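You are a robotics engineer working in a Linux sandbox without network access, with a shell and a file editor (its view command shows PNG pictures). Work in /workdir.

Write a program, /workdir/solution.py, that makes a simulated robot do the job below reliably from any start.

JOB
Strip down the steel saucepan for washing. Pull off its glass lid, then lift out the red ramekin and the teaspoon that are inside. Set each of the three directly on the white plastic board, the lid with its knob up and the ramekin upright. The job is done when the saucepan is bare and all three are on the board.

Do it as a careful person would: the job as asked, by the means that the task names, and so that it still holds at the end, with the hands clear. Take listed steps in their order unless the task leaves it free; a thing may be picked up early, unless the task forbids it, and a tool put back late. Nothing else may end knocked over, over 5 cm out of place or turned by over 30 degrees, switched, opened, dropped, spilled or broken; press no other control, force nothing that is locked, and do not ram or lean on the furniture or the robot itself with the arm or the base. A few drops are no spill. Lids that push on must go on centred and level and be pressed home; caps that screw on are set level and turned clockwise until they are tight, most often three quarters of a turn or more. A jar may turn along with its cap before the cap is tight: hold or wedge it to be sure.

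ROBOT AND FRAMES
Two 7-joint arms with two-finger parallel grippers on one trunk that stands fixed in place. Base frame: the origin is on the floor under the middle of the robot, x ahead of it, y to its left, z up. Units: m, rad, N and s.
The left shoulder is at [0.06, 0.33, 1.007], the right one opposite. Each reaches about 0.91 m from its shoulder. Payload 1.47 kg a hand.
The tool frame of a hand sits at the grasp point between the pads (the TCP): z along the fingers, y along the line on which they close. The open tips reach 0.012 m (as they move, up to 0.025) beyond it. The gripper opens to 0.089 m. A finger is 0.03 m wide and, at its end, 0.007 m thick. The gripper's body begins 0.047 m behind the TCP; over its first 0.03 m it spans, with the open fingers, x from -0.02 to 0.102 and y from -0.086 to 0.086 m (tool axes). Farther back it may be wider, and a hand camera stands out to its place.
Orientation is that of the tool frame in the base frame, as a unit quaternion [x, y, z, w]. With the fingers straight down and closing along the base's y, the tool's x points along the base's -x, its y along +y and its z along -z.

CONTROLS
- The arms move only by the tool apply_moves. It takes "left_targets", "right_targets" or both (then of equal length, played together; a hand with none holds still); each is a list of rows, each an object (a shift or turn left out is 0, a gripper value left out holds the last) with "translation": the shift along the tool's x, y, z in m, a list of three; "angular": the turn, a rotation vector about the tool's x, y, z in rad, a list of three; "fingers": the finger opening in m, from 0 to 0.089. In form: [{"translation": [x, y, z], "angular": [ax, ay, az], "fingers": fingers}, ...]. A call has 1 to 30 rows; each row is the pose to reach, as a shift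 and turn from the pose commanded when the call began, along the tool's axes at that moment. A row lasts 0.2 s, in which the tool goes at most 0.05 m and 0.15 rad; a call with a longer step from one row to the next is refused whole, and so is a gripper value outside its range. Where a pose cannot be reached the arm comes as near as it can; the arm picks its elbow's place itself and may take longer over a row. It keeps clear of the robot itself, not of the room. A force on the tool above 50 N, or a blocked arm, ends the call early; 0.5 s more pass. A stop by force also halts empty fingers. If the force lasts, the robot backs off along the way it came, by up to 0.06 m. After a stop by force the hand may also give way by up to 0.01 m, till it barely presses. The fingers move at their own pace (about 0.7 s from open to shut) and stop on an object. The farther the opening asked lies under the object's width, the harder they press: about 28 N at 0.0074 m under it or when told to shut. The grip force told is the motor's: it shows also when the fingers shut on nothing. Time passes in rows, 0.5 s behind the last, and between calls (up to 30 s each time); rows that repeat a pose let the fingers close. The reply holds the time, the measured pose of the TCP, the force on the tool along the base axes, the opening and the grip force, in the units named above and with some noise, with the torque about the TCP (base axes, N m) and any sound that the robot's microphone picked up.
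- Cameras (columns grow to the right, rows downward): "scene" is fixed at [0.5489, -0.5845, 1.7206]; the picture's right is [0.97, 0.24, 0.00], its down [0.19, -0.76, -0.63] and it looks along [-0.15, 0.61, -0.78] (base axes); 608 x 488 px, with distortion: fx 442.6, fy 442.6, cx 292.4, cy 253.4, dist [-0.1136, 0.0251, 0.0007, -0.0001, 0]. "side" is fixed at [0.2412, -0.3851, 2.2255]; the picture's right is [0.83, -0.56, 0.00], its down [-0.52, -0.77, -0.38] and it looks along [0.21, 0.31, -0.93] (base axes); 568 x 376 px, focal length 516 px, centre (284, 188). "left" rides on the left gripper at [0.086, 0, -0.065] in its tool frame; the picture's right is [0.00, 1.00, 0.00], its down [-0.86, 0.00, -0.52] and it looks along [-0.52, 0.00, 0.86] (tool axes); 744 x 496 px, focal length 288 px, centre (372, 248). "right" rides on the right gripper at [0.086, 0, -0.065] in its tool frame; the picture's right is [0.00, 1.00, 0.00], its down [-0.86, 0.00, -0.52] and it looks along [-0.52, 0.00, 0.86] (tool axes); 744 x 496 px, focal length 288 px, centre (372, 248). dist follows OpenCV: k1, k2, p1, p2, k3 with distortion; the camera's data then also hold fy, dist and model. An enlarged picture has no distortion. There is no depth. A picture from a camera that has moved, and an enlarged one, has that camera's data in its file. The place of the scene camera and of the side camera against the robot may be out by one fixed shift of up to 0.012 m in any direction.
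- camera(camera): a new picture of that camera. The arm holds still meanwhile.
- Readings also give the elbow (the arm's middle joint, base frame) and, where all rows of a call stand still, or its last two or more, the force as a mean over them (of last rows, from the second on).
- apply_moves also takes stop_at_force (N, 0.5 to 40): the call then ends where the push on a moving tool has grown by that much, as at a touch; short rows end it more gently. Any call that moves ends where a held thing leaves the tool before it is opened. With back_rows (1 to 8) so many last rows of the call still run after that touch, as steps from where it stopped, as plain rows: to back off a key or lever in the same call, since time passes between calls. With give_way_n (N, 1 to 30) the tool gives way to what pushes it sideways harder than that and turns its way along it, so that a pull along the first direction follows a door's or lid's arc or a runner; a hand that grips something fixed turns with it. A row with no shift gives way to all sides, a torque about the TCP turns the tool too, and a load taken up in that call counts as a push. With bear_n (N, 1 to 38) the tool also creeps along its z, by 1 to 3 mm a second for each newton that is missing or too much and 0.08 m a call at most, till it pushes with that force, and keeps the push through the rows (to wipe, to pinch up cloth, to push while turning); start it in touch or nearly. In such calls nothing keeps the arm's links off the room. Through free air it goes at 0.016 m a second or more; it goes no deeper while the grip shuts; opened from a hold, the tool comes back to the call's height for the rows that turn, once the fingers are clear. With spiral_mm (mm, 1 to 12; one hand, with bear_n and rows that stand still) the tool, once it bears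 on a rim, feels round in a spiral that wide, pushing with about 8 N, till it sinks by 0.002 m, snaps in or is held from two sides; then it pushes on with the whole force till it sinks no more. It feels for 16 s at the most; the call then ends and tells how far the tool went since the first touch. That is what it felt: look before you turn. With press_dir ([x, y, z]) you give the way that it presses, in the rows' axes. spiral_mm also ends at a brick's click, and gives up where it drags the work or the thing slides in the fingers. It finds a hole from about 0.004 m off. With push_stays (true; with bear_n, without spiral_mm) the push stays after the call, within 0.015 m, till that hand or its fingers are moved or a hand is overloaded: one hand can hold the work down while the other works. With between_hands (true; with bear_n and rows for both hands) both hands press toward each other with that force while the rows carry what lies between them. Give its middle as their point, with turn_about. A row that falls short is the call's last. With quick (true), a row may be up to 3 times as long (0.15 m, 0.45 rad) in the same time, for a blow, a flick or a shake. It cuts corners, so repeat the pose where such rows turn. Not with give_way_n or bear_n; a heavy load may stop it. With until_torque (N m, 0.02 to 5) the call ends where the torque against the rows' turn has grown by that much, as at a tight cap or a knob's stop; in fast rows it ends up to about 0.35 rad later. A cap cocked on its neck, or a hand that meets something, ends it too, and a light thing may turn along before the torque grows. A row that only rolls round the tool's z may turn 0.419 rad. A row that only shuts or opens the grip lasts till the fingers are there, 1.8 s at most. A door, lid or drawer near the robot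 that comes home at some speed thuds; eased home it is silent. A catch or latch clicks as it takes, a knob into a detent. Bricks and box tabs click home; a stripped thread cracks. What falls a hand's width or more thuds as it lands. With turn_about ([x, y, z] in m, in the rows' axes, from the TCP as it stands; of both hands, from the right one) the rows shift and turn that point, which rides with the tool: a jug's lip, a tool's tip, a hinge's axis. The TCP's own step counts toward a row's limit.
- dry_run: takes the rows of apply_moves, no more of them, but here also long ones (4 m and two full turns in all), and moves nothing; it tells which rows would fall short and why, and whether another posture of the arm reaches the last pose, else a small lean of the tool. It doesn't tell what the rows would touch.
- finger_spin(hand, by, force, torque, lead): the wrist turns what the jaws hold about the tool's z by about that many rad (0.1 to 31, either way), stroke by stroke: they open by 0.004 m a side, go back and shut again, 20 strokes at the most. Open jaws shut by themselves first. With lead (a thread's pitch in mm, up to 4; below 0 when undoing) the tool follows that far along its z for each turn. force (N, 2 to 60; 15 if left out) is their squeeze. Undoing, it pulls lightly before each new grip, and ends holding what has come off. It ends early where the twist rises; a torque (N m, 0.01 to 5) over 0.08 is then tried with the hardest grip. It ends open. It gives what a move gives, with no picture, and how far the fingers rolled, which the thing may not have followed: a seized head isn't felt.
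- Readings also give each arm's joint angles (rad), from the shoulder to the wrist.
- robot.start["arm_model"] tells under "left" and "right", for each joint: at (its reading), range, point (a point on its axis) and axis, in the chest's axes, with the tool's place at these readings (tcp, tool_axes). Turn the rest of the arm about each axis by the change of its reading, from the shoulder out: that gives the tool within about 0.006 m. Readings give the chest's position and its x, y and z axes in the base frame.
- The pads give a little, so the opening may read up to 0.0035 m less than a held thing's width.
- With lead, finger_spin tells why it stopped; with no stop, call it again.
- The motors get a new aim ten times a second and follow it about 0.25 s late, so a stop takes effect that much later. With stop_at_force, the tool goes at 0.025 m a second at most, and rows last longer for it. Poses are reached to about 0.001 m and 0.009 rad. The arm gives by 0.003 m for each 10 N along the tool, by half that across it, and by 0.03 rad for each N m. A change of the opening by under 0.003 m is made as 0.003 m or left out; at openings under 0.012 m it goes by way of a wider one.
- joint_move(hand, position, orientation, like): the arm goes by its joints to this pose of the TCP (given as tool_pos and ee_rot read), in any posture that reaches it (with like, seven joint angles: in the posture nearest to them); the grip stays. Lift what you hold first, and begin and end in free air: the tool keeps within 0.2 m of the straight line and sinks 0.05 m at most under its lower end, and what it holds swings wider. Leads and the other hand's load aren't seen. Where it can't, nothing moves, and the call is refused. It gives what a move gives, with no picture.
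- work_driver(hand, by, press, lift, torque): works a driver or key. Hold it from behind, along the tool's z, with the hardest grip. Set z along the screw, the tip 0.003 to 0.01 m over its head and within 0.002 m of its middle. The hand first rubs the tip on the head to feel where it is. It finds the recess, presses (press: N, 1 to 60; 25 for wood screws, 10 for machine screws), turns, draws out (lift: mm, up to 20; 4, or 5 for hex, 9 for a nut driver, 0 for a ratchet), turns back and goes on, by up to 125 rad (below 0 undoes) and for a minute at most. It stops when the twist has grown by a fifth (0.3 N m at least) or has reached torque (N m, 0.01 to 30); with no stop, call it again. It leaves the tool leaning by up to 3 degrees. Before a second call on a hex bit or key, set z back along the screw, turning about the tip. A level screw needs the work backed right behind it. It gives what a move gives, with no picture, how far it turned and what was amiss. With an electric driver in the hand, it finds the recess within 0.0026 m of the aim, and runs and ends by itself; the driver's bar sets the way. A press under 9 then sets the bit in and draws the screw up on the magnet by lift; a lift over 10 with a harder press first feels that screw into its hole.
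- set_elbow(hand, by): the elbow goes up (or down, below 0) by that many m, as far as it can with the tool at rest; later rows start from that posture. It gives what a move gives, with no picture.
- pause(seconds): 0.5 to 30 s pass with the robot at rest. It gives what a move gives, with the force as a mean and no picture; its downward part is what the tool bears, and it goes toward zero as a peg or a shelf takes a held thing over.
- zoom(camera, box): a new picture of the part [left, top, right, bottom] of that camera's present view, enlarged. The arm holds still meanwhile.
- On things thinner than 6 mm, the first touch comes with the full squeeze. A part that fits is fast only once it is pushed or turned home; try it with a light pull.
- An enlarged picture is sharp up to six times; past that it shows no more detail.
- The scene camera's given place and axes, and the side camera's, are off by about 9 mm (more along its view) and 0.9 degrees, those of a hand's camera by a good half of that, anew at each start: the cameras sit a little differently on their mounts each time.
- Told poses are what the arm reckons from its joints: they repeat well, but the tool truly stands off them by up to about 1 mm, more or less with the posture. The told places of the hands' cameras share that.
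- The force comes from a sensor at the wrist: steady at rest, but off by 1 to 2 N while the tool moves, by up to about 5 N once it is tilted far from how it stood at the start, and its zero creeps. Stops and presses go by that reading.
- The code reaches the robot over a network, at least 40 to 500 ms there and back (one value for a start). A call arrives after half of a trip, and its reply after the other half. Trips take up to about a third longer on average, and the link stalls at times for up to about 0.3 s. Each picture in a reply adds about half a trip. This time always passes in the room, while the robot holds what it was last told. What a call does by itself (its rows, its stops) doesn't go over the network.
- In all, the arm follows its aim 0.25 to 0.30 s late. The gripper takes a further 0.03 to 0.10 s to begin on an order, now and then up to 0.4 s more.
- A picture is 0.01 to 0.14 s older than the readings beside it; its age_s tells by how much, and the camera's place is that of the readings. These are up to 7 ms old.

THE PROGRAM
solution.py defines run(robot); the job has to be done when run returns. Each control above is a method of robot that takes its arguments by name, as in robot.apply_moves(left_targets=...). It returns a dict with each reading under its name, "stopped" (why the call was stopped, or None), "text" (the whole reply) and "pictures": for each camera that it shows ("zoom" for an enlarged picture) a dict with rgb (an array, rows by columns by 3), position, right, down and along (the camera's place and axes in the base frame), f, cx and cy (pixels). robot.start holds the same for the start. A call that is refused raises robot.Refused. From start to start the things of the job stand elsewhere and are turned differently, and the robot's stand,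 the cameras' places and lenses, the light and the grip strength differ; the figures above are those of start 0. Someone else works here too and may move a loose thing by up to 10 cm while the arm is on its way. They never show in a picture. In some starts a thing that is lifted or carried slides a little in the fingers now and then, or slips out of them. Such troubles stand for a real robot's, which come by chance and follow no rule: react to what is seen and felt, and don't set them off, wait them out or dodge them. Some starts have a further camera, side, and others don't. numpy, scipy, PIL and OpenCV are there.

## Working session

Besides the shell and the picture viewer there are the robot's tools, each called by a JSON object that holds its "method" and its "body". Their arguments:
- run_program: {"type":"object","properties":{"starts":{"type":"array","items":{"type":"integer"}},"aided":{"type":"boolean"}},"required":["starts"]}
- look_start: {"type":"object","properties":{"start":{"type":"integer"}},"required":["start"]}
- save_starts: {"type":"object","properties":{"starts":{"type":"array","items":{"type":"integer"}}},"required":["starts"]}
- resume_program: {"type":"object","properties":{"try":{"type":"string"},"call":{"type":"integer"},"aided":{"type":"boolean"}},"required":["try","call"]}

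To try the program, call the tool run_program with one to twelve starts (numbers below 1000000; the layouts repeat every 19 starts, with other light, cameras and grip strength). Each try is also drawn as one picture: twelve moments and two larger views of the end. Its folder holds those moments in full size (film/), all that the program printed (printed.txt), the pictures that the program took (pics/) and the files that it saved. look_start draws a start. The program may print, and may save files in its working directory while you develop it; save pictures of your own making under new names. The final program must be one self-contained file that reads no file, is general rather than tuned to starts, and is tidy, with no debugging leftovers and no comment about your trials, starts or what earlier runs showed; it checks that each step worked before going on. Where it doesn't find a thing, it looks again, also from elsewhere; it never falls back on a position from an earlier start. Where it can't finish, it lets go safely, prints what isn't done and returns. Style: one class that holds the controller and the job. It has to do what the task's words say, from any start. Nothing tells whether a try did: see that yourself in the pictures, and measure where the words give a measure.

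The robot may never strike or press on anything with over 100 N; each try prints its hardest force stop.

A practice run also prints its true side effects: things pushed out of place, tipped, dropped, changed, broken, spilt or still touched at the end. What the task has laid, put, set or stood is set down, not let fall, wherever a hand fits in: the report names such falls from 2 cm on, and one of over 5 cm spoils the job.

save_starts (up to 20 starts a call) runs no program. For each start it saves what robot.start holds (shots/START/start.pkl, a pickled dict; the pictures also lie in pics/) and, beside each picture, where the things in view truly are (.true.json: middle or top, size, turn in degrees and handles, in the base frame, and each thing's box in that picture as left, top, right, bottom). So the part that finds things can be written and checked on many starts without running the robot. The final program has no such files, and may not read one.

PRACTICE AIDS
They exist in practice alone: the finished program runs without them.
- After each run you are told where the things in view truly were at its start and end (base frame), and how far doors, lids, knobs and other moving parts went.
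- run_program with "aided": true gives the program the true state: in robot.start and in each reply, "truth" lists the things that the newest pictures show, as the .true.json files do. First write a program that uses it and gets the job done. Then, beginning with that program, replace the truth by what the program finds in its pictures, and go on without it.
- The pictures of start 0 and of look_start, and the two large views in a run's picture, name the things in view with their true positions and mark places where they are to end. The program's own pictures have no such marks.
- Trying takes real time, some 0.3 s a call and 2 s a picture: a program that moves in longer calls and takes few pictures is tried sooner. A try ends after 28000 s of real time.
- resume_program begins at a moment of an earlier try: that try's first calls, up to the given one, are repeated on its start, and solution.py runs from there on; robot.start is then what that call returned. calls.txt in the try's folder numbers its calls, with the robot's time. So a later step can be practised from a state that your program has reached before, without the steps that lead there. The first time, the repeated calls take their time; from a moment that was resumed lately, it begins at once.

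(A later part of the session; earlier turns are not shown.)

```bash
cd /workdir && ls && ls dev runs && cat dev/main.py
```

```text
dev
pics
runs
shots
solution.py
start0
dev:
base.py
e1.py
e2.py
e3.py
e4.py
e5.py
e6.py
kin.py
main.py
main_v1.py
off.py
plan.py
sheet.py
vis.py
wrap.py

runs:
002_start0
003_start0
004_start0
005_start0
006_start1
006_start15
006_start2
006_start3
006_start4
006_start5
006_start6
006_start8
008_start1
009_start10
009_start11
009_start12
009_start14
009_start15
009_start2
009_start3
009_start7
009_start8
009_start9
010_start1
011_start1
012_start12
012_start14
012_start15
012_start16
012_start17
012_start18
012_start2
012_start4
013_start14
013_start15
"""Strips a saucepan for washing: its lid, the ramekin and the teaspoon go onto the plastic board.

Things are found by fitting their outlines to pictures of the hand camera. A thing's pose is
[x, y, z, roll, pitch, yaw] of the middle of its underside. A hand's attitude is [heading, lean, roll]:
the fingers point down and lean toward the heading, which is the side that the camera is on.
Lengths are in m, angles in rad and forces in N.
"""
from types import SimpleNamespace

import cv2
import numpy as np
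from scipy.spatial.transform import Rotation

ORDER = ("lid", "ramekin", "spoon")
ROUNDS = 16

COUNTER = 0.900
BOARD_TOP = COUNTER + 0.0115
BOARD_HALF = np.array([0.19, 0.13])
PAN_FLOOR = COUNTER + 0.005
PAN_TOP = COUNTER + 0.094
PAN_INSIDE, PAN_OUTSIDE = 0.083, 0.089
LID_SEAT = COUNTER + 0.086
CARRY_HEIGHT = PAN_TOP + 0.025
HOVER_HEIGHT = PAN_TOP + 0.066
TRAVEL_HEIGHT = PAN_TOP + 0.135

SHOULDERS = {"left": np.array([0.06, 0.33, 1.007]), "right": np.array([0.06, -0.33, 1.007])}
ARM_SPAN, WRIST_LENGTH, WRIST_OFFSET = 0.649, 0.2467, 0.076
WRIST_TURN = np.radians(130)
OPEN, EMPTY, FINGERTIP = 0.089, 0.001, 0.024
CAMERA_PLACE = np.array([0.086, 0.0, -0.065])
CAMERA_AXES = np.array([[0.0, 1.0, 0.0], [-0.8547, 0.0, -0.5192], [-0.5192, 0.0, 0.8547]])
CAMERA_TILT = np.radians(31)
OPEN_FINGER_EDGES = np.array([
    [(0.016, 0.0509, -0.004), (0.016, 0.0509, 0.008)], [(0.015, 0.05, 0.011), (0.015, 0.047, 0.011)],
    [(0.011, 0.0444, 0.011), (-0.011, 0.0444, 0.011)], [(-0.015, 0.0444, 0.007), (-0.015, 0.0444, -0.022)]])
UP = np.array([0.0, 0.0, 1.0])


class SaucepanJob:
    """Finds, picks, sets down and checks each thing, and goes back to any that is not in its place."""

    def __init__(self, robot):
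        self.robot, self.state, self.arm = robot, robot.start, "left"
        self.models = self.describe_things()
        self.mounts = {arm: SimpleNamespace(place=CAMERA_PLACE, axes=CAMERA_AXES, match=0.0) for arm in SHOULDERS}
        self.poses, self.hints, self.done = {}, {}, set()
        self.litter, self.held = np.empty((0, 3)), None
        self.random = np.random.default_rng(0)

    # ---- The job

    def run(self):
        try:
            self.park("right")
            self.locate("pan")
            self.hints.update({name: self.poses["pan"][:2] for name in ORDER})
            name = self.next_thing()
            for _ in range(ROUNDS):
                if name is None:
                    break
                if self.pick(name):
                    self.place(name)
                name = self.next_thing()
        except (RuntimeError, self.robot.Refused) as trouble:
            print(f"Cannot go on: {trouble}.")
        self.let_go()
        missing = [name for name in ORDER if name not in self.done]
        print(f"Not done, not seen on the board: {', '.join(missing)}." if missing
              else "Done: the saucepan is bare, and lid, ramekin and teaspoon are on the board.")

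    def next_thing(self):
        """Looks over the board and returns the first thing that is not yet in its place, or None."""
        view = self.locate("board")
        self.done = {name for name in ORDER if name in self.poses and self.on_board(self.poses[name])
                     and self.detect(view, name, self.hints[name], 0.05) and self.is_set(name)}
        self.note_litter(view)
        for name in ORDER:
            if name not in self.done:
                self.locate(name)
                if not self.is_set(name):
                    return name
                self.done.add(name)
        return None

    def is_set(self, name):
        """Whether the thing stands level on the board, wholly within its edges and apart from the others."""
        pose, board = self.poses[name], self.poses["board"]
        discs = self.discs(name, pose)
        within = BOARD_HALF - np.abs(self.local(discs[:, :3], board)[:, :2]) - discs[:, 3:]
        apart = [self.gaps(discs, self.discs(other, self.poses[other])).min()
                 for other in ORDER[:ORDER.index(name)] if other in self.poses]
        return (within.min() > 0 and min(apart, default=0) > -0.002
                and abs(pose[2] - BOARD_TOP) < 0.012 and np.hypot(*pose[3:5]) < 0.15)

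    def pick(self, name):
        """Takes the thing up to carrying height; False if it has to be looked for and tried again."""
        self.choose_arm(name)
        model, grasp = self.models[name], self.plan_grasp(name, self.arm)
        if self.approach(name, grasp):
            self.grip(0.0)
            if model.widths[0] < self.opening() < model.widths[1]:
                self.held = self.grasp_now(name, self.poses[name])
                self.raise_held()
                return self.still_held(name)
            self.grip(model.opening)
        self.withdraw()
        return False

    def approach(self, name, grasp):
        """Brings the fingers round the thing, looking again from above it and from just short of it."""
        model, planned = self.models[name], self.poses[name]
        tcp, axes = self.tool_at(planned, grasp)
        if not self.move([*tcp[:2], max(HOVER_HEIGHT, tcp[2] + 0.06)], axes):
            return False
        for rise in (model.last_look, 0.0):
            seen = self.detect(self.snap(), name, planned[:2], 0.11) if rise else self.follow(self.snap(), name)
            if not seen or np.linalg.norm(self.poses[name][:2] - planned[:2]) > 0.01:
                return False
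            tcp, axes = self.tool_at(self.poses[name], grasp)
            if self.opening() > model.opening + 0.005:
                self.move([*tcp[:2], self.tool()[0][2]], axes, fingers=model.opening)
                self.grip(model.opening)
            if rise == 0.0 and model.touch_down:
                self.move([*tcp[:2], self.tool()[0][2]], axes)
                return abs(self.lower(tcp - 0.012 * UP, step=0.002)[2] - tcp[2]) < 0.007
            if np.linalg.norm(self.lower(tcp + rise * UP, axes) - tcp - rise * UP) > 0.005:
                return False
        return True

    def place(self, name):
        """Carries the held thing to a free spot of the board and opens only once the board bears it.

        An early touch is distrusted at first; if it keeps coming, the thing hangs lower than was thought.
        """
        for wary in (True, True, False, False):
            spot = self.plan_spot(name, self.held, self.arm)[1]
            borne = self.set_down(name, spot, wary)
            if not self.still_held(name):
                return
            if borne:
                self.poses[name], self.hints[name] = spot, spot[:2]
                self.release(name)
                return
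            self.raise_held()
            if not self.still_held(name):
                return
            self.locate("board")
        raise RuntimeError(f"the board offers no place for the {name}")

    def set_down(self, name, spot, wary):
        """Lowers the held thing, levelled by sight, onto the spot; False if it does not meet the board there."""
        tcp, axes = self.tool_at(spot, self.held)
        if not self.move(tcp + UP * (CARRY_HEIGHT - BOARD_TOP), axes, step=0.025):
            return False
        view = self.snap()
        self.measure_hold(view, name)
        if wary and self.board_has_moved(view):
            return False
        tcp, axes = self.tool_at(spot, self.held)
        self.lower(tcp + 0.035 * UP, axes)
        if not self.state["stopped"]:
            self.measure_hold(self.snap(), name)
            tcp, axes = self.tool_at(spot, self.held)
            if not self.move(tcp + 0.035 * UP, axes):
                return False
            self.lower(tcp - 0.02 * UP, step=0.002)
        offset = self.tool()[0] - tcp
        return -0.008 < offset[2] < (0.015 if wary else 0.04) and np.hypot(*offset[:2]) < 0.01

    def raise_held(self):
        self.move(self.tool()[0] + UP * max(0.01, CARRY_HEIGHT - self.held_pose()[2]), step=0.02)

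    def still_held(self, name):
        """Checks the grip; a thing that has slipped out is to be looked for under the hand."""
        if self.opening() < self.models[name].widths[0]:
            self.grip(0.0)
        if self.opening() > EMPTY:
            return True
        self.hints[name], self.held = self.held_pose()[:2], None
        self.poses.pop(name)
        self.withdraw()
        return False

    def release(self, name):
        self.grip(self.models[name].opening + 0.004)
        self.held = None
        self.withdraw()

    def let_go(self):
        """Puts back whatever is still held where it was taken from, and leaves the hand high and clear."""
        try:
            if self.held is not None:
                name = self.held.name
                tcp, axes = self.tool_at(self.poses[name], self.held)
                self.raise_held()
                self.move([*tcp[:2], max(self.tool()[0][2], tcp[2] + 0.03)], axes, step=0.025)
                self.lower([*self.tool()[0][:2], COUNTER], step=0.003)
                self.release(name)
            self.withdraw()
        except self.robot.Refused as refusal:
            print(f"The hand could not be cleared: {refusal}.")

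    # ---- Planning

    def choose_arm(self, name):
        """Keeps to the arm nearest the thing unless only the other one gets at both it and the board."""
        def margin(arm):
            grasp = self.plan_grasp(name, arm)
            return min(grasp.reach, grasp.clearance - 0.005, self.plan_spot(name, grasp, arm)[0])

        arm = self.nearest_arm(self.poses[name])
        if margin(arm) < -0.005:
            arm = max(SHOULDERS, key=margin)
        if arm != self.arm:
            self.park(self.arm)
            self.arm = arm
            self.locate(name)

    def plan_grasp(self, name, arm):
        """Picks among random grasps the one that best keeps clear of obstacles and within reach."""
        model, count = self.models[name], 3000
        spread = self.random.uniform(-1, 1, (count, 3)) * self.random.uniform(0, 1, (count, 1))
        lean, roll, shift = (model.grasp + spread * model.grasp_spread).T
        side = self.random.choice([-1, 1], count)
        heading = np.pi * (side < 0) if model.lengthwise else self.random.uniform(-np.pi, np.pi, count)
        across = np.c_[-np.sin(heading), np.cos(heading), np.zeros(count)]
        contact = model.grasp_height * UP + shift[:, None] * ([1, 0, 0] if model.lengthwise else side[:, None] * across)
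        axes = self.axes_of(np.c_[heading, lean, roll])
        grasps = SimpleNamespace(tcp=contact - model.grasp_depth * axes[..., 2], axes=axes)
        tcp, tool = self.tool_at(self.poses[name], grasps)
        inside = np.linalg.norm(self.poses[name][:2] - self.poses["pan"][:2]) < PAN_INSIDE - 0.02
        reach = self.reach(arm, np.c_[tcp[:, :2], tcp[:, 2] + max(0.06, CARRY_HEIGHT - self.poses[name][2])], tool)
        clearance = self.clearance(tcp, tool, model.opening, self.obstacles(name), inside)
        cost = (np.exp(-reach / 0.008) + np.exp((0.003 - clearance) / 0.003) + 0.15 * (spread ** 2).sum(1)
                + 0.02 * self.wrist_turn(arm, tcp, tool) ** 2)
        best = cost.argmin()
        return SimpleNamespace(name=name, tcp=grasps.tcp[best], axes=axes[best], reach=reach[best], clearance=clearance[best])

    def plan_spot(self, name, grasp, arm):
        """Lays out all things still to come on the board; returns this one's reach margin and pose."""
        board, cell = self.poses["board"], 0.002
        later = [other for other in ORDER if other != name and other not in self.done]
        obstacles = self.obstacles(name, later)
        room = self.free_room(obstacles, cell)
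        carriers = [(name, grasp, arm)] + [(other, self.usual_grasp(other), self.nearest_arm(self.poses["pan"])) for other in later]

        def judge(layouts):
            cost, laid, results = 0, [], []
            for (thing, hold, carrier), part in zip(carriers, np.moveaxis(layouts, 1, 0)):
                poses = np.c_[self.placed(part * [1, 1, 0], board)[:, :2], np.full((len(part), 3), [BOARD_TOP, 0, 0]), part[:, 2]]
                discs = self.discs(thing, poses)
                cells = (self.local(discs[..., :3], board)[..., :2] + BOARD_HALF) / cell
                tcp, axes = self.tool_at(poses, hold)
                reach = self.reach(carrier, tcp + UP * (CARRY_HEIGHT - BOARD_TOP), axes)
                margins = [self.sample(room, cells) - discs[..., 3], reach[:, None]]
                margins += [self.gaps(discs, others).reshape(len(part), -1) for others in laid]
                if thing == name:
                    margins.append(2 * self.clearance(tcp, axes, self.models[name].opening, obstacles)[:, None])
                cost = cost + np.exp(-np.hstack(margins) / 0.008).sum(1) + 0.005 * self.wrist_turn(carrier, tcp, axes) ** 2
                laid.append(discs)
                results.append((reach, poses))
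            return cost, *results[0]

        layouts = self.random.uniform(-1, 1, (4000, len(carriers), 3)) * [*(BOARD_HALF - 0.03), np.pi]
        layout = self.minimise(lambda tries, _: judge(tries)[0], layouts,
                               (0.04, 0.03, 0.02, 0.02, 0.01, 0.01, 0.005, 0.005, 0.002), [1, 1, 20])
        _, reach, poses = judge(layout[None])
        return reach[0], poses[0]

    def minimise(self, cost, tries, spreads, scale):
        """Random search that scatters ever closer round its best tries; the cost is told the present spread."""
        for spread in spreads:
            best = tries[cost(tries, spread).argsort()[:100]]
            copies = best.repeat(20, 0)
            noise = self.random.normal(size=copies.shape) * (self.random.random(copies.shape) < 0.7)
            tries = np.vstack([best, copies + noise * spread * scale])
        return tries[cost(tries, spreads[-1]).argmin()]

    def usual_grasp(self, name):
        model = self.models[name]
        axes = self.axes_of(np.array([0.0, *model.grasp[:2]]))
        return SimpleNamespace(tcp=model.grasp_height * UP - model.grasp_depth * axes[:, 2], axes=axes)

    def free_room(self, obstacles, cell):
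        """Map over the board of the distance to its edges, a hanging hole at either end and what lies on it."""
        x, y = np.meshgrid(*[np.arange(-half, half + cell / 2, cell) for half in BOARD_HALF])
        room = np.minimum(BOARD_HALF[0] - np.abs(x), BOARD_HALF[1] - np.abs(y))
        room = np.minimum(room, np.hypot(np.abs(x) - 0.16, np.maximum(np.abs(y) - 0.025, 0)) - 0.005)
< truncated lines 351-604 >
... that is in view, the share that lies on an edge.
        """
        outline = self.joined(model.edges)
        points, tangents = outline.points, outline.tangents
        parts = np.concatenate([np.full(len(edge.points), index) for index, edge in enumerate(model.edges)])
        signed = np.array([edge.power == 1 for edge in model.edges])[parts]
        image = cv2.GaussianBlur(getattr(view, model.channel), (0, 0), 0.8)
        first, slack = pose, np.array(slack, float)
        for reach in (5, 3, 2, 2):
            pixels = self.project(view, self.placed(points, pose))
            along, across = self.directions(view, self.placed(points, pose), tangents @ self.turn_of(pose).T)
            steps = np.arange(-reach, reach + 0.01, 0.25)
            probes = pixels[:, None] + steps[:, None] * across[:, None]
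            slope = sum(self.sample(image, probes + (k * along + 0.75 * across)[:, None])
                        - self.sample(image, probes + (k * along - 0.75 * across)[:, None]) for k in (-1.5, 0, 1.5)) / 4.5
            slope = np.where(signed[:, None], slope, np.abs(slope))
            peak = (slope * np.exp(-0.5 * (steps / (1.5 * reach)) ** 2)).argmax(1)
            offset, strength = steps[peak], slope[np.arange(len(peak)), peak].clip(0)
            seen = self.visible(view, probes).all(1)
            trust = seen * strength ** 2 / (strength ** 2 + 9)
            jacobian = np.stack([((self.project(view, self.placed(points, pose + 1e-3 * change)) - pixels) * across).sum(1) * 1e3
                                 for change in np.diag(slack)], 1)
            drift, step = (pose - first) / np.maximum(slack, 1e-9), np.zeros(6)
            for width in (reach, reach / 2, max(1.0, reach / 4), max(0.8, reach / 6)):
                weighted = jacobian.T * trust / (1 + ((offset - jacobian @ step) / width) ** 2) ** 2
                step = np.linalg.solve(weighted @ jacobian + np.eye(6), weighted @ offset - drift)
            pose = pose + step * slack
        good = trust * (np.abs(offset - jacobian @ step) < 1.3)
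        shares = [good[part].sum() / seen[part].sum() for part in (parts == index for index in range(len(model.edges)))
                  if seen[part].mean() > 0.2]
        return pose, min(shares, default=0.0)

    def directions(self, view, points, tangents):
        """Unit vectors in the picture along an outline and out of it."""
        along = self.project(view, points + 1e-4 * tangents) - self.project(view, points)
        along /= np.linalg.norm(along, axis=1)[:, None] + 1e-9
        return along, along[:, ::-1] * [-1, 1]

    def hide(self, view, points):
        hull = cv2.convexHull(self.project(view, points).clip(-5000, 5000).astype(np.int32))
        cv2.fillConvexPoly(view.clear, hull, 0)
        cv2.polylines(view.clear, [hull], True, 0, 9)

    def visible(self, view, pixels):
        return self.sample(view.clear, pixels, cv2.BORDER_CONSTANT) > 0

    @staticmethod
    def project(view, points):
        local = (points - view.position) @ view.axes.T
        return local[..., :2] / np.maximum(local[..., 2:], 1e-3) * view.focal + view.centre

    @staticmethod
    def sample(image, pixels, border=cv2.BORDER_REPLICATE):
        return cv2.remap(image, pixels.clip(-1e4, 1e4).astype(np.float32), None, cv2.INTER_LINEAR, borderMode=border)

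    # ---- Moving

    def look(self, spot, height):
        """Aims the hand's camera at a spot of the counter from as nearly above it as the arm allows."""
        heading = self.bearing(self.arm, spot)
        for back in np.arange(0.03, 0.7, 0.02):
            if self.held is None:
                axes = self.axes_of(np.array([heading, CAMERA_TILT + 0.6 * np.arctan2(back - 0.03, height), 0]))
            else:
                axes = self.axes_of(np.array([heading, *self.attitude_of(self.tool()[1])[1:]]))
            tcp = np.r_[spot - back * np.array([np.cos(heading), np.sin(heading)]), COUNTER + height] - axes @ CAMERA_PLACE
            if self.reach(self.arm, tcp, axes) > 0.02:
                break
        if self.held is None:
            self.travel(self.arm, tcp, axes)
            if self.opening() < OPEN - 0.002:
                self.grip(OPEN)
        else:
            self.move(tcp, axes, step=0.025)
        return self.snap()

    def park(self, arm):
        side = np.sign(SHOULDERS[arm][1])
        self.travel(arm, SHOULDERS[arm] + [0.27, 0.25 * side, 0.24], self.axes_of(np.array([0.0, CAMERA_TILT, 0.0])))

    def travel(self, arm, tcp, axes):
        """Takes an empty hand through free air, ending with the elbow up and the wrist unwound."""
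        side = np.sign(SHOULDERS[arm][1])
        posture = [-side * self.bearing(arm, tcp), 0.0, 0.0, 1.9, 0.0, 1.0, side * self.wrist_turn(arm, tcp, axes)]
        try:
            self.state = self.robot.joint_move(hand=arm, position=tcp.tolist(), like=[float(angle) for angle in posture],
                                               orientation=Rotation.from_matrix(axes).as_quat().tolist())
        except self.robot.Refused:
            self.move(tcp, axes, arm=arm)

    def withdraw(self):
        """Takes the empty hand straight up out of its work, then up and back to travelling height."""
        tcp = self.tool()[0]
        if tcp[2] < TRAVEL_HEIGHT - 0.03:
            self.move([*tcp[:2], max(HOVER_HEIGHT, tcp[2] + 0.03)], step=0.02)
            self.move([*(tcp + 0.08 * (SHOULDERS[self.arm] - tcp))[:2], TRAVEL_HEIGHT])

    def lower(self, tcp, axes=None, step=0.005):
        """Goes toward a point until the hand touches something, and returns where it came to rest."""
        for _ in range(3):
            before = self.tool()[0]
            self.move(tcp, axes, step=step, stop_at_force=3.5)
            if not self.state["stopped"] or np.linalg.norm(self.tool()[0] - before) < 0.004 or self.opening() < EMPTY:
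                break
        return self.tool()[0]

    def move(self, tcp, axes=None, fingers=None, step=0.04, arm=None, **options):
        """Moves the tool along a straight line, never turning the wrist through its stop; True once it is there."""
        arm, tcp = arm or self.arm, np.array(tcp, float)
        start, start_axes = self.tool(arm)
        axes = start_axes if axes is None else axes
        attitude = self.attitude_of(start_axes)
        change = self.attitude_of(axes) - attitude
        change[0] = (self.wrist_turn(arm, tcp, axes) + self.bearing(arm, tcp)
                     - self.wrist_turn(arm, start, start_axes) - self.bearing(arm, start))
        count = int(max(np.linalg.norm(tcp - start) / step, np.linalg.norm(change) / 0.1)) + 1
        shares = np.arange(1, count + 1) / count
        for chunk in np.split(shares, range(30, count, 30)):
            here, frame = self.tool(arm)
            rows = [{"translation": ((start + share * (tcp - start) - here) @ frame).tolist(),
                     "angular": Rotation.from_matrix(frame.T @ self.axes_of(attitude + share * change)).as_rotvec().tolist(),
                     **({} if fingers is None else {"fingers": fingers})} for share in chunk]
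            self.state = self.robot.apply_moves(**{f"{arm}_targets": rows}, **options)
            here, frame = self.tool(arm)
            if self.state["stopped"] or np.linalg.norm(start + chunk[-1] * (tcp - start) - here) > 0.012:
                return False
        return Rotation.from_matrix(frame.T @ axes).magnitude() < 0.06

    def grip(self, opening):
        self.state = self.robot.apply_moves(**{f"{self.arm}_targets": [{"fingers": opening}] * 3})

    def opening(self):
        return self.state[f"{self.arm}_grip_width"]

    def tool(self, arm=None):
        arm = arm or self.arm
        return np.array(self.state[f"{arm}_tool_pos"]), Rotation.from_quat(self.state[f"{arm}_ee_rot"]).as_matrix()

    # ---- Geometry

    def tool_at(self, pose, grasp):
        """The tool's place and axes for a grasp, which is given in the frame of a thing at this pose."""
        turn = self.turn_of(pose)
        return pose[..., :3] + (turn @ grasp.tcp[..., None])[..., 0], turn @ grasp.axes

    def grasp_now(self, name, pose):
        tcp, axes = self.tool()
        return SimpleNamespace(name=name, tcp=self.local(tcp, pose), axes=self.turn_of(pose).T @ axes)

    def held_pose(self):
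        tcp, axes = self.tool()
        turn = axes @ self.held.axes.T
        return np.r_[tcp - turn @ self.held.tcp, Rotation.from_matrix(turn).as_euler("xyz")]

    def discs(self, name, pose):
        """The upright discs [x, y, top, radius] that cover a thing at one pose or at many."""
        discs = self.models[name].discs
        tops = self.placed(discs[:, :3], pose)
        return np.concatenate([tops, np.broadcast_to(discs[:, 3:], tops.shape[:-1] + (1,))], -1)

    def shell(self, name, pose, which=slice(None)):
        """Points whose hull holds the thing, or some of its discs."""
        return self.placed(np.vstack([self.oval(radius, radius, z, 16, x).points
                                      for x, _, top, radius in self.models[name].discs[which] for z in (0, top)]), pose)

    @staticmethod
    def gaps(discs, others):
        offsets = discs[..., :, None, :] - others[..., None, :, :]
        return np.hypot(offsets[..., 0], offsets[..., 1]) - discs[..., :, None, 3] - others[..., None, :, 3]

    def placed(self, points, pose):
        turned = points @ np.swapaxes(self.turn_of(pose), -1, -2)
        return turned + (pose[:3] if pose.ndim == 1 else pose[:, None, :3])

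    def local(self, points, pose):
        return (points - pose[:3]) @ self.turn_of(pose)

    @staticmethod
    def turn_of(pose):
        return Rotation.from_euler("xyz", pose[..., 3:]).as_matrix()

    @staticmethod
    def axes_of(attitude):
        return Rotation.from_euler("ZYX", attitude * [1, -1, 1]).as_matrix() * [1, -1, -1]

    @staticmethod
    def attitude_of(axes):
        return Rotation.from_matrix(axes * [1, -1, -1]).as_euler("ZYX") * [1, -1, 1]

    # ---- Models of the things

    def describe_things(self):
        """Outline, search settings, covering discs and way of grasping of each thing, in its own frame.

        A grasp is [lean, roll, shift]; the shift runs along a lengthwise thing, or out to the wall of a round one.
        """
        sides = [[(-0.175, 0.13), (0.175, 0.13)], [(0.19, 0.115), (0.19, -0.115)],
                 [(0.175, -0.13), (-0.175, -0.13)], [(-0.19, -0.115), (-0.19, 0.115)]]
        rim = [self.oval(radius, radius, 0.012, 60) for radius in (0.0784, 0.0822, 0.089)]
        return {
            "board": SimpleNamespace(
                edges=[self.lines([[(*a, 0.011), (*b, 0.011)] for a, b in sides], 0.008, signed=True)], channel="grey",
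                cell=0.004, turns=np.radians(np.arange(0, 180, 3)), bases=[COUNTER], slack=[0.02, 0.02, 0, 0, 0, 0.1],
                contrast=3, least_score=0.5, least_match=0.5, look_height=0.37),
            "pan": SimpleNamespace(
                edges=[self.oval(0.0885, 0.0885, 0.092, 90), self.oval(0.0835, 0.0835, 0.087, 90), self.oval(0.082, 0.082, 0.006, 90),
                       self.lines([[(0.11, 0.009 * side, 0.09), (0.21, 0.012 * side, 0.09)] for side in (-1, 1)], 0.005)],
                channel="grey", cell=0.003, turns=np.radians(np.arange(0, 360, 4)), bases=[COUNTER],
                slack=[0.01, 0.01, 0, 0, 0, 0.1], contrast=3, least_score=0.4, least_match=0.1, look_height=0.35,
                discs=np.array([(0, 0, PAN_TOP - COUNTER, PAN_OUTSIDE)] + [(x, 0, 0.097, 0.016) for x in np.arange(0.1, 0.25, 0.02)])),
            "lid": SimpleNamespace(
                edges=[self.joined(rim), self.oval(0.0203, 0.0203, 0.055, 40, signed=True)], channel="grey",
                cell=0.002, turns=np.zeros(1), bases=[LID_SEAT, COUNTER + 0.045, BOARD_TOP], slack=[0.01, 0.01, 0.01, 0.05, 0.05, 0],
                contrast=10, least_score=0.35, least_match=0.5, look_height=0.35, discs=np.array([(0, 0, 0.035, 0.09), (0, 0, 0.059, 0.022)]),
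                lengthwise=False, grasp=np.array([0.66, 0, 0]), grasp_spread=np.array([0.04, 0, 0]), grasp_height=0.054,
                grasp_depth=0.011, opening=0.07, widths=(0.02, 0.05), last_look=0.035, touch_down=False),
            "ramekin": SimpleNamespace(
                edges=[self.oval(0.0425, 0.0425, 0.046, 72, signed=True)], channel="red",
                cell=0.0012, turns=np.zeros(1), bases=[PAN_FLOOR], slack=[0.01, 0.01, 0.01, 0.03, 0.03, 0],
                contrast=3, least_score=0.55, least_match=0.6, look_height=0.32, discs=np.array([(0, 0, 0.046, 0.045)]),
                lengthwise=False, grasp=np.array([0.31, 0, 0.04]), grasp_spread=np.array([0.06, 0.15, 0]), grasp_height=0.028,
                grasp_depth=FINGERTIP, opening=0.02, widths=(0.003, 0.016), last_look=0.035, touch_down=False),
            "spoon": SimpleNamespace(
                edges=[self.lines([[(-0.018, 0.0022 * side, 0.008), (0.066, 0.0043 * side, 0.008)] for side in (-1, 1)], 0.003),
                       self.oval(0.0235, 0.014, 0.009, 48, x=-0.046)], channel="grey",
                cell=0.0015, turns=np.radians(np.arange(0, 360, 4)), bases=[PAN_FLOOR], slack=[0.01, 0.01, 0, 0, 0, 0.1],
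                contrast=3, least_score=0.45, least_match=0.25, look_height=0.32,
                discs=np.array([(-0.047, 0, 0.015, 0.022), (-0.01, 0, 0.012, 0.01), (0.025, 0, 0.012, 0.01), (0.062, 0, 0.012, 0.008)]),
                lengthwise=True, grasp=np.array([0.27, 0, 0]), grasp_spread=np.array([0.2, 0.4, 0.016]), grasp_height=0.008,
                grasp_depth=FINGERTIP, opening=0.022, widths=(0.004, 0.015), last_look=0.025, touch_down=True)}

    @staticmethod
    def lines(ends, spacing, signed=False):
        """Points along straight edges. A signed edge is one whose sides differ in a known way."""
        points, tangents = [], []
        for a, b in np.array(ends, float):
            count = max(2, round(np.linalg.norm(b - a) / spacing))
            points += list(a + (b - a) * (np.arange(count)[:, None] + 0.5) / count)
            tangents += [(b - a) / np.linalg.norm(b - a)] * count
        return SimpleNamespace(points=np.array(points), tangents=np.array(tangents), power=2 - signed, round=False)

    @staticmethod
    def oval(rx, ry, z, count, x=0.0, signed=False):
        angles = np.linspace(0, 2 * np.pi, count, endpoint=False)
        tangents = np.c_[-rx * np.sin(angles), ry * np.cos(angles), np.zeros(count)]
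        return SimpleNamespace(points=np.c_[x + rx * np.cos(angles), ry * np.sin(angles), np.full(count, z)],
                               tangents=tangents / np.linalg.norm(tangents, axis=1)[:, None], power=2 - signed, round=rx == ry and x == 0)

    @staticmethod
    def joined(edges):
        return SimpleNamespace(points=np.vstack([edge.points for edge in edges]), tangents=np.vstack([edge.tangents for edge in edges]),
                               power=edges[0].power, round=edges[0].round)


def run(robot):
    SaucepanJob(robot).run()
```

```bash
cd /workdir && cat dev/wrap.py; echo ------; cat dev/off.py; echo ------; cat /tmp/t9.py; echo -----; cat /tmp/t6.py
```

```text
# ---------------- development wrapper
import pickle, time, traceback
TN = {'lid': 'saucepan lid', 'ramekin': 'ramekin', 'spoon': 'teaspoon', 'board': 'plastic board', 'pan': 'saucepan'}
def tpose(T, n):
    t = T[TN[n]]; c = np.array(t['centre']); y = np.radians(t['yaw'] or 0); z = t['foot_top_z'][0]
    if n == 'pan': c[:2] -= 0.083*np.array([np.cos(y), np.sin(y)])
    if n == 'spoon': y += np.pi; z += 0.003
    return np.array([c[0], c[1], z, 0, 0, y])
class Proxy:
    def __init__(s, r):
        s.r, s.start, s.Refused, s.truth, s.f, s.t, s.n, s.events = r, r.start, r.Refused, {}, open('log.txt', 'w'), 0, 0, []
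        s.note(r.start)
    def log(s, *a):
        with np.printoptions(precision=4, suppress=True, linewidth=200): print('%6.1f #%d' % (s.t, s.n), *a, file=s.f, flush=True)
    def event(s, e): s.events.append(e); s.log('EVENT', e)
    def note(s, o):
        s.t = o.get('time', s.t); s.fresh = set()
        for t in o.get('truth') or []: s.truth[t['name']] = t; s.fresh.add(t['name'])
    def __getattr__(s, k):
        def call(**kw):
            s.n += 1
            try: o = getattr(s.r, k)(**kw)
            except s.Refused as e: s.event('refused %s %s' % (k, str(e)[:150])); raise
            s.note(o)
            if k == 'camera': s.pic = o['pictures'][kw['camera']]
            else:
                h = kw.get('hand') or ('left' if 'left_targets' in kw else 'right')
                ex = [l for l in o['text'].split('\n') if l and not l.startswith(('left', 'right', 'time', 'chest', 'stopped', 'truth'))]
                s.log('  ', k[:5], h[0], len(kw.get(h+'_targets', [])), o[h+'_tool_pos'], 'F', np.round(o[h+'_force'], 1).tolist(), 'w', o[h+'_grip_width'], 'q', np.round(o[h+'_joint angles'], 1).tolist(), (o['stopped'] or '')[11:60], str(ex)[:200] if ex else '')
                if o['stopped'] and 'as much as was asked' not in o['stopped']: s.event('stop:'+o['stopped'][-30:])
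                if 'thud' in o['text']: s.event('thud')
            return o
        return call
class Dev(SaucepanJob):
    k = 0
    def snap(s):
        import sys
        v = super().snap(); s.k += 1; tag = sys._getframe(1).f_code.co_name
        if tag == 'look': tag = 'look_'+str(sys._getframe(2).f_locals.get('name'))
        else: L = sys._getframe(1).f_locals; tag += '_%s%s' % (L.get('name'), '_late' if L.get('rise', 1) <= 0 or (tag == 'set_down' and 'view' in L) else '')
        r = s.robot; pic = dict(r.pic); pic['rgb'] = cv2.imencode('.png', pic['rgb'])[1]
        pickle.dump({'pic': pic, 'truth': dict(r.truth), 'fresh': r.fresh, 'read': {k: v for k, v in s.state.items() if k not in ('pictures', 'truth')}, 'arm': s.arm, 'mount': s.mounts[s.arm],
                     'poses': dict(s.poses), 'held': s.held, 'done': set(s.done)}, open('%02d_%s.pkl' % (s.k, tag), 'wb'))
        r.log('snap', s.k, tag, 'cal %.2f' % s.mounts[s.arm].match); return v
    def search(s, *a):
        r = super().search(*a); s.score = r[0]; s.found = r[1]; return r
    def fit(s, *a, **k):
        r = super().fit(*a, **k); s.match = r[1]; return r
    def detect(s, view, name, c, rad):
        ok = super().detect(view, name, c, rad); s.robot.log('detect', name, ok, 'score %.2f' % s.score, s.found[:3]); return ok
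    def follow(s, view, name, pose=None):
        ok = super().follow(view, name, pose); r = s.robot; e = ''
        if ok and TN[name] in r.fresh: e = np.round((s.poses[name]-tpose(r.truth, name))[:3]*1000).astype(int)
        r.log('follow', name, ok, 'match %.2f' % s.match, s.poses.get(name), 'err', e); return ok
    def measure_hold(s, view, name):
        a = s.held_pose(); s.match = -1; super().measure_hold(view, name); b = s.held_pose(); t = s.robot.truth.get(TN[name], {})
        s.robot.log('hold', name, 'match %.2f' % s.match, 'shift', np.round((b-a)[:3]*1000), 'tilt %.1f' % np.degrees(np.hypot(*b[3:5])), 'true', t.get('tilt'), np.round((b[:2]-t['centre'][:2])*1000) if t else '')
    def plan_grasp(s, name, arm):
        g = super().plan_grasp(name, arm); s.robot.log('grasp', name, arm, np.round(np.degrees(s.attitude_of(s.tool_at(s.poses[name], g)[1]))), g.tcp, 'reach %.3f clear %.3f' % (g.reach, g.clearance)); return g
    def plan_spot(s, name, g, arm):
        t = time.time(); r = super().plan_spot(name, g, arm); s.robot.log('spot', name, arm, 'reach %.3f' % r[0], r[1], 'on board', s.local(r[1][:3], s.poses['board'])[:2], '%.1fs' % (time.time()-t)); return r
    def note_litter(s, v):
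        super().note_litter(v)
        if len(s.litter): s.robot.event('litter %d' % len(s.litter))
    def pick(s, name):
        ok = super().pick(name)
        if not ok: s.robot.event('pick failed '+name)
        return ok
    def board_has_moved(s, v):
        s.match = -1; r = super().board_has_moved(v); s.robot.log('board moved', r, 'match %.2f' % s.match); return r
    def set_down(s, name, spot, wary):
        ok = super().set_down(name, spot, wary)
        s.robot.log('set_down', name, ok, s.held_pose())
        if not ok: s.robot.event('set_down failed '+name)
        return ok
    def park(s, arm):
        if arm == 'left': s.robot.event('arm switch')
        super().park(arm)
def run(robot):
    p = Proxy(robot)
    try: Dev(p).run()
    except Exception: print(traceback.format_exc()[-700:])
    print('t', p.t, p.events)
------
import sys,pickle,time,glob; sys.path.insert(0,'/workdir/dev')
from main import *
np.set_printoptions(precision=1,suppress=True,linewidth=220)
TN={'lid':'saucepan lid','ramekin':'ramekin','spoon':'teaspoon','board':'plastic board','pan':'saucepan'}
def tpose(T,n):
    t=T[TN[n]]; c=np.array(t['centre']); y=np.radians(t['yaw'] or 0); z=t['foot_top_z'][0]
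    if n=='pan': c[:2]-=0.083*np.array([np.cos(y),np.sin(y)])
    if n=='spoon': y+=np.pi; z+=0.003
    return np.array([c[0],c[1],z,0,0,y])
class Fake:
    class Refused(Exception): pass
    def __init__(s,start): s.start=start; s.pic=None
    def camera(s,camera): return {'pictures':{camera:s.pic}}
def job_for(st):
    s=pickle.load(open(f'/workdir/shots/{st}/start.pkl','rb')); r=Fake(s); j=SaucepanJob(r); r.pic=s['pictures']['left']; j.snap(); return j
def view_for(j,d):
    j.state=d['read']; j.robot.pic=d['pic']; return j.snap()
def load(f):
    d=pickle.load(open(f,'rb')); d['pic']['rgb']=cv2.imdecode(d['pic']['rgb'],-1)
    r=Fake(None); j=SaucepanJob(r); j.arm=d['arm']; j.mounts[j.arm]=d['mount']; j.mounts[j.arm].match=1; j.poses=dict(d['poses']); j.hints={k:p[:2] for k,p in j.poses.items()}; j.held=d['held']; j.done=d['done']
    return j,view_for(j,d),d
def sheet(ims,cols,w,out='/tmp/s.png'):
    ims=[cv2.resize(i,(w,int(w*i.shape[0]/i.shape[1])),interpolation=cv2.INTER_AREA) for i in ims]
    while len(ims)%cols: ims.append(ims[0]*0)
    cv2.imwrite(out,np.vstack([np.hstack(ims[k:k+cols]) for k in range(0,len(ims),cols)]))
------
import sys; sys.path.insert(0,'dev')
from off import *
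np.set_printoptions(precision=2)
D=[]
for f in sorted(glob.glob('runs/0*/*_spoon*.pkl')):
    if 'set_down' in f or '/006' in f: continue
    j,v,d=load(f)
    if 'teaspoon' not in d['fresh']: continue
    p=tpose(d['truth'],'spoon'); p[2]=j.surface_under(p)
    if 'late' in f and np.linalg.norm(j.poses['spoon'][:2]-p[:2])>0.012: continue
    if 'late' not in f: v=j.uncluttered(v)
    del v.rgb,v.red,d['pic']; D.append((j,v,p,f))
print(len(D))
J=D[0][0]
def cap(n):
    o=J.oval(0.0035,0.004,0.006,2*n,x=0.067); k=o.points[:,0]>0.0675; o.points=o.points[k]; o.tangents=o.tangents[k]; return o
def handle(z0=0.008,z1=0.008): return J.lines([[(-0.018, 0.0022 * s, z0), (0.066, 0.0043 * s, z1)] for s in (-1, 1)], 0.003)
V={'base':[handle(),J.oval(0.0235,0.014,0.009,48,x=-0.046)],
   'signed':[handle(),J.oval(0.0235,0.014,0.009,48,x=-0.046,signed=True)],
   'cap':[J.joined([handle(),cap(16)]),J.oval(0.0235,0.014,0.009,48,x=-0.046)],
   'cap signed':[J.joined([handle(),cap(16)]),J.oval(0.0235,0.014,0.009,48,x=-0.046,signed=True)],
   'cap signed z':[J.joined([handle(0.011,0.005),cap(16)]),J.oval(0.0235,0.0138,0.009,48,x=-0.0465,signed=True)],
   }
for k,edges in V.items():
    R=[]
    for j,v,p,f in D:
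        m=j.models['spoon']; m.edges=edges
        if 'late' in f: sc,q=np.nan,prev
        else: sc,q=j.search(v,m,p[:2]+0.01,0.05)
        q=np.r_[q[:2],p[2],q[3:]]; e0=j.local(q[:3],p)[:2]*1000
        q,mt=j.fit(v,m,q,m.slack); prev=q
        R.append([sc,mt,*e0,*(j.local(q[:3],p)[:2]*1000),np.degrees((q[5]-p[5]+np.pi)%(2*np.pi)-np.pi)])
    R=np.array(R); print(k,'\n mean',np.nanmean(R,0),'\n sd  ',np.nanstd(R,0),'\n min ',np.nanmin(R,0),'\n max ',np.nanmax(R,0))
-----
import sys,json; sys.path.insert(0,'dev')
from off import *
np.set_printoptions(precision=3)
for s in map(int,sys.argv[1:]):
    T={}
    for f in glob.glob(f'/workdir/shots/{s}/pics/*.true.json'):
        J=json.load(open(f)); L=J if isinstance(J,list) else [v for v in J.values() if isinstance(v,list)][0]; T.update({t['name']:t for t in L})
    j=SaucepanJob(Fake(None)); c=np.array(T['saucepan lid']['centre'][:2])
    j.poses={'board':tpose(T,'board'),'pan':np.r_[c,0.9,0,0,-np.pi/2],'lid':np.r_[c,LID_SEAT,0,0,0]}; j.poses['board'][2]=0.9
    out=f'{s:2d}'
    for name,pose in (('lid',j.poses['lid']),('ramekin',np.r_[c+[0.025,0],PAN_FLOOR,0,0,0]),('spoon',np.r_[c+[-0.03,-0.003],PAN_FLOOR,0,0,1.6]),('spoon',np.r_[c+[0.0,0.0],PAN_FLOOR,0,0,1.75])):
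        j.poses[name]=pose; j.done.discard(name)
        g=j.plan_grasp(name,'left'); r,spot=j.plan_spot(name,g,'left')
        d=j.discs(name,spot); within=(BOARD_HALF-np.abs(j.local(d[:,:3],j.poses['board'])[:,:2])-d[:,3:]).min()
        gap=min([j.gaps(d,j.discs(o,j.poses[o])).min() for o in j.done],default=0.099)
        out+=' | %s'%name[0]+(' %s s%d'%(np.round(np.degrees(j.attitude_of(j.tool_at(pose,g)[1]))).astype(int),1000*(g.tcp+0.024*g.axes[:,2])[0]) if name=='spoon' else '')+' r%d c%d R%d e%d g%d'%tuple(1000*np.array([g.reach,g.clearance,r,within,gap]))
        j.poses[name]=spot; j.done.add(name)
    print(out)
```

```bash
cd /workdir && sed -n 262,400p dev/main.py
```

```text
                laid.append(discs)
                results.append((reach, poses))
            return cost, *results[0]

        layouts = self.random.uniform(-1, 1, (4000, len(carriers), 3)) * [*(BOARD_HALF - 0.03), np.pi]
        layout = self.minimise(lambda tries, _: judge(tries)[0], layouts,
                               (0.04, 0.03, 0.02, 0.02, 0.01, 0.01, 0.005, 0.005, 0.002), [1, 1, 20])
        _, reach, poses = judge(layout[None])
        return reach[0], poses[0]

    def minimise(self, cost, tries, spreads, scale):
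        """Random search that scatters ever closer round its best tries; the cost is told the present spread."""
        for spread in spreads:
            best = tries[cost(tries, spread).argsort()[:100]]
            copies = best.repeat(20, 0)
            noise = self.random.normal(size=copies.shape) * (self.random.random(copies.shape) < 0.7)
            tries = np.vstack([best, copies + noise * spread * scale])
        return tries[cost(tries, spreads[-1]).argmin()]

    def usual_grasp(self, name):
        model = self.models[name]
        axes = self.axes_of(np.array([0.0, *model.grasp[:2]]))
        return SimpleNamespace(tcp=model.grasp_height * UP - model.grasp_depth * axes[:, 2], axes=axes)

    def free_room(self, obstacles, cell):
        """Map over the board of the distance to its edges, a hanging hole at either end and what lies on it."""
        x, y = np.meshgrid(*[np.arange(-half, half + cell / 2, cell) for half in BOARD_HALF])
        room = np.minimum(BOARD_HALF[0] - np.abs(x), BOARD_HALF[1] - np.abs(y))
        room = np.minimum(room, np.hypot(np.abs(x) - 0.16, np.maximum(np.abs(y) - 0.025, 0)) - 0.005)
        for disc in np.vstack([obstacles, np.c_[self.litter, np.full(len(self.litter), 0.015)]]):
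            centre = self.local(disc[:3], self.poses["board"])
            room = np.minimum(room, np.hypot(x - centre[0], y - centre[1]) - disc[3])
        return room.astype(np.float32)

    def obstacles(self, *apart):
        """Upright discs [x, y, top, radius] of the saucepan (first) and of the things seen, but for those named."""
        apart = np.hstack(apart)
        return np.vstack([self.discs(name, self.poses[name]) for name in ("pan", *ORDER) if name in self.poses and name not in apart])

    def clearance(self, tcp, axes, opening, obstacles, in_pan=False):
        """Least distance from the gripper to the obstacles, of which the first is hollow for a hand in the pan."""
        half = opening / 2
        flank = np.array([(0.016, half + 0.007, 0.024), (0.009, half + 0.013, 0.016), (0.009, half + 0.013, -0.005),
                          (0.009, half + 0.022, -0.02), (0.009, half + 0.033, -0.033),
                          (0.007, 0.052 + 0.47 * opening, -0.038 - 0.2 * opening), (0.025, 0.044, -0.047),
                          (0.028, 0.015, -0.047), (0.015, 0.052, -0.055), (0.03, 0.048, -0.08)])
        body = np.array([(-0.057, 0.022, -0.083), (0.05, 0.022, -0.06), (0.075, 0.022, -0.06), (0.102, 0.022, -0.047)])
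        points = np.vstack([flank, flank * [-1, 1, 1], body])
        points = tcp[:, None] + np.vstack([points, points * [1, -1, 1]]) @ axes.transpose(0, 2, 1)
        least = np.inf
        for index, (x, y, top, radius) in enumerate(obstacles):
            distance = np.hypot(points[..., 0] - x, points[..., 1] - y)
            beside = PAN_INSIDE - distance if in_pan and index == 0 else distance - radius
            least = np.minimum(least, np.maximum(beside, points[..., 2] - top).min(1))
        return least

    def reach(self, arm, tcp, axes):
        """How far a tool pose lies within the arm's span and the wrist's turn; below 0 it is out of reach."""
        fingers = axes[..., 2]
        back = SHOULDERS[arm] - tcp + WRIST_LENGTH * fingers
        along = (back * fingers).sum(-1)
        across = np.linalg.norm(back - along[..., None] * fingers, axis=-1)
        return np.minimum(ARM_SPAN - np.hypot(along, across - WRIST_OFFSET), 0.1 * (WRIST_TURN - np.abs(self.wrist_turn(arm, tcp, axes))))

    def wrist_turn(self, arm, tcp, axes):
        turn = np.arctan2(axes[..., 1, 0], axes[..., 0, 0]) - self.bearing(arm, tcp)
        return (turn + np.pi) % (2 * np.pi) - np.pi

    @staticmethod
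    def bearing(arm, point):
        return np.arctan2(point[..., 1] - SHOULDERS[arm][1], point[..., 0] - SHOULDERS[arm][0])

    @staticmethod
    def nearest_arm(pose):
        return min(SHOULDERS, key=lambda arm: np.linalg.norm(pose[:2] - SHOULDERS[arm][:2]))

    # ---- Finding things

    def locate(self, name):
        """Looks for a thing from one place after another and returns the view from above that confirms it."""
        for spot in self.lookouts(name):
            for _ in range(2):
                view = self.look(spot, self.models[name].look_height)
                if name in ORDER and np.linalg.norm(spot - self.hints["pan"]) < 0.2:
                    self.detect(view, "pan", self.hints["pan"], 0.12)
                if not self.detect(view, name, spot, 0.16):
                    break
                if np.linalg.norm(self.hints[name] - spot) < 0.06:
                    return view
                spot = self.hints[name]
        raise RuntimeError(f"the {name} is nowhere to be seen")

    def lookouts(self, name):
        """Where to look: its last place, what the fixed cameras suggest, then all over the counter."""
        if name in self.hints:
            yield self.hints[name]
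        for camera in ("scene", "side"):
            if name in ("pan", "board", "lid") and camera in self.robot.start["pictures"]:
                view = self.view_of(self.robot.camera(camera=camera)["pictures"][camera])
                yield self.search(view, self.models[name], (0.6, 0.0), (0.3, 0.6))[1][:2]
        yield from (self.hints[other] for other in ("pan", "board") if other in self.hints)
        yield from (np.array([x, y]) for x in (0.45, 0.7) for y in (0.0, 0.3, -0.3))

    def detect(self, view, name, centre, radius):
        """Searches a view for a thing round a centre and notes its pose; False if it is not seen."""
        if name == "spoon":
            view = self.uncluttered(view)
        score, pose = self.search(view, self.models[name], centre, radius)
        return score >= self.models[name].least_score and self.follow(view, name, pose)

    def follow(self, view, name, pose=None):
        """Refines a thing's pose in a view that may show only a part of it; False if it is no longer there."""
        model, pose = self.models[name], self.poses[name] if pose is None else pose
        if name == "spoon":
            pose = np.r_[pose[:2], self.surface_under(pose), pose[3:]]
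        pose, match = self.fit(view, model, pose, model.slack)
        if name == "lid" and match < model.least_match:
            pose, match = self.fit_swung(view, model, pose, pose[:3] + 0.03 * UP)
        if np.hypot(*pose[3:5]) < 0.07:
            pose[3:5] = 0
        if match >= model.least_match:
            self.poses[name], self.hints[name] = pose, pose[:2]
        return match >= model.least_match

    def uncluttered(self, view):
        """The view without the saucepan's wall and handle or the things on the board, whose edges mimic a spoon."""
        pan = self.poses["pan"]
        masked, floor = (SimpleNamespace(**{**vars(view), "clear": view.clear.copy()}) for _ in range(2))
        self.hide(masked, self.shell("pan", pan, slice(1)))
        self.hide(masked, self.placed(np.array([(x, y, 0.09) for x in (0.09, 0.255) for y in (-0.012, 0.012)]), pan))
        self.hide(floor, self.placed(self.oval(0.074, 0.074, 0.005, 32).points, pan))
        masked.clear |= view.clear - floor.clear
        for name in self.done - {"spoon"}:
            self.hide(masked, self.shell(name, self.poses[name]))
        return masked

    def surface_under(self, pose):
        if np.linalg.norm(pose[:2] - self.poses["pan"][:2]) < PAN_INSIDE:
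            return PAN_FLOOR
```

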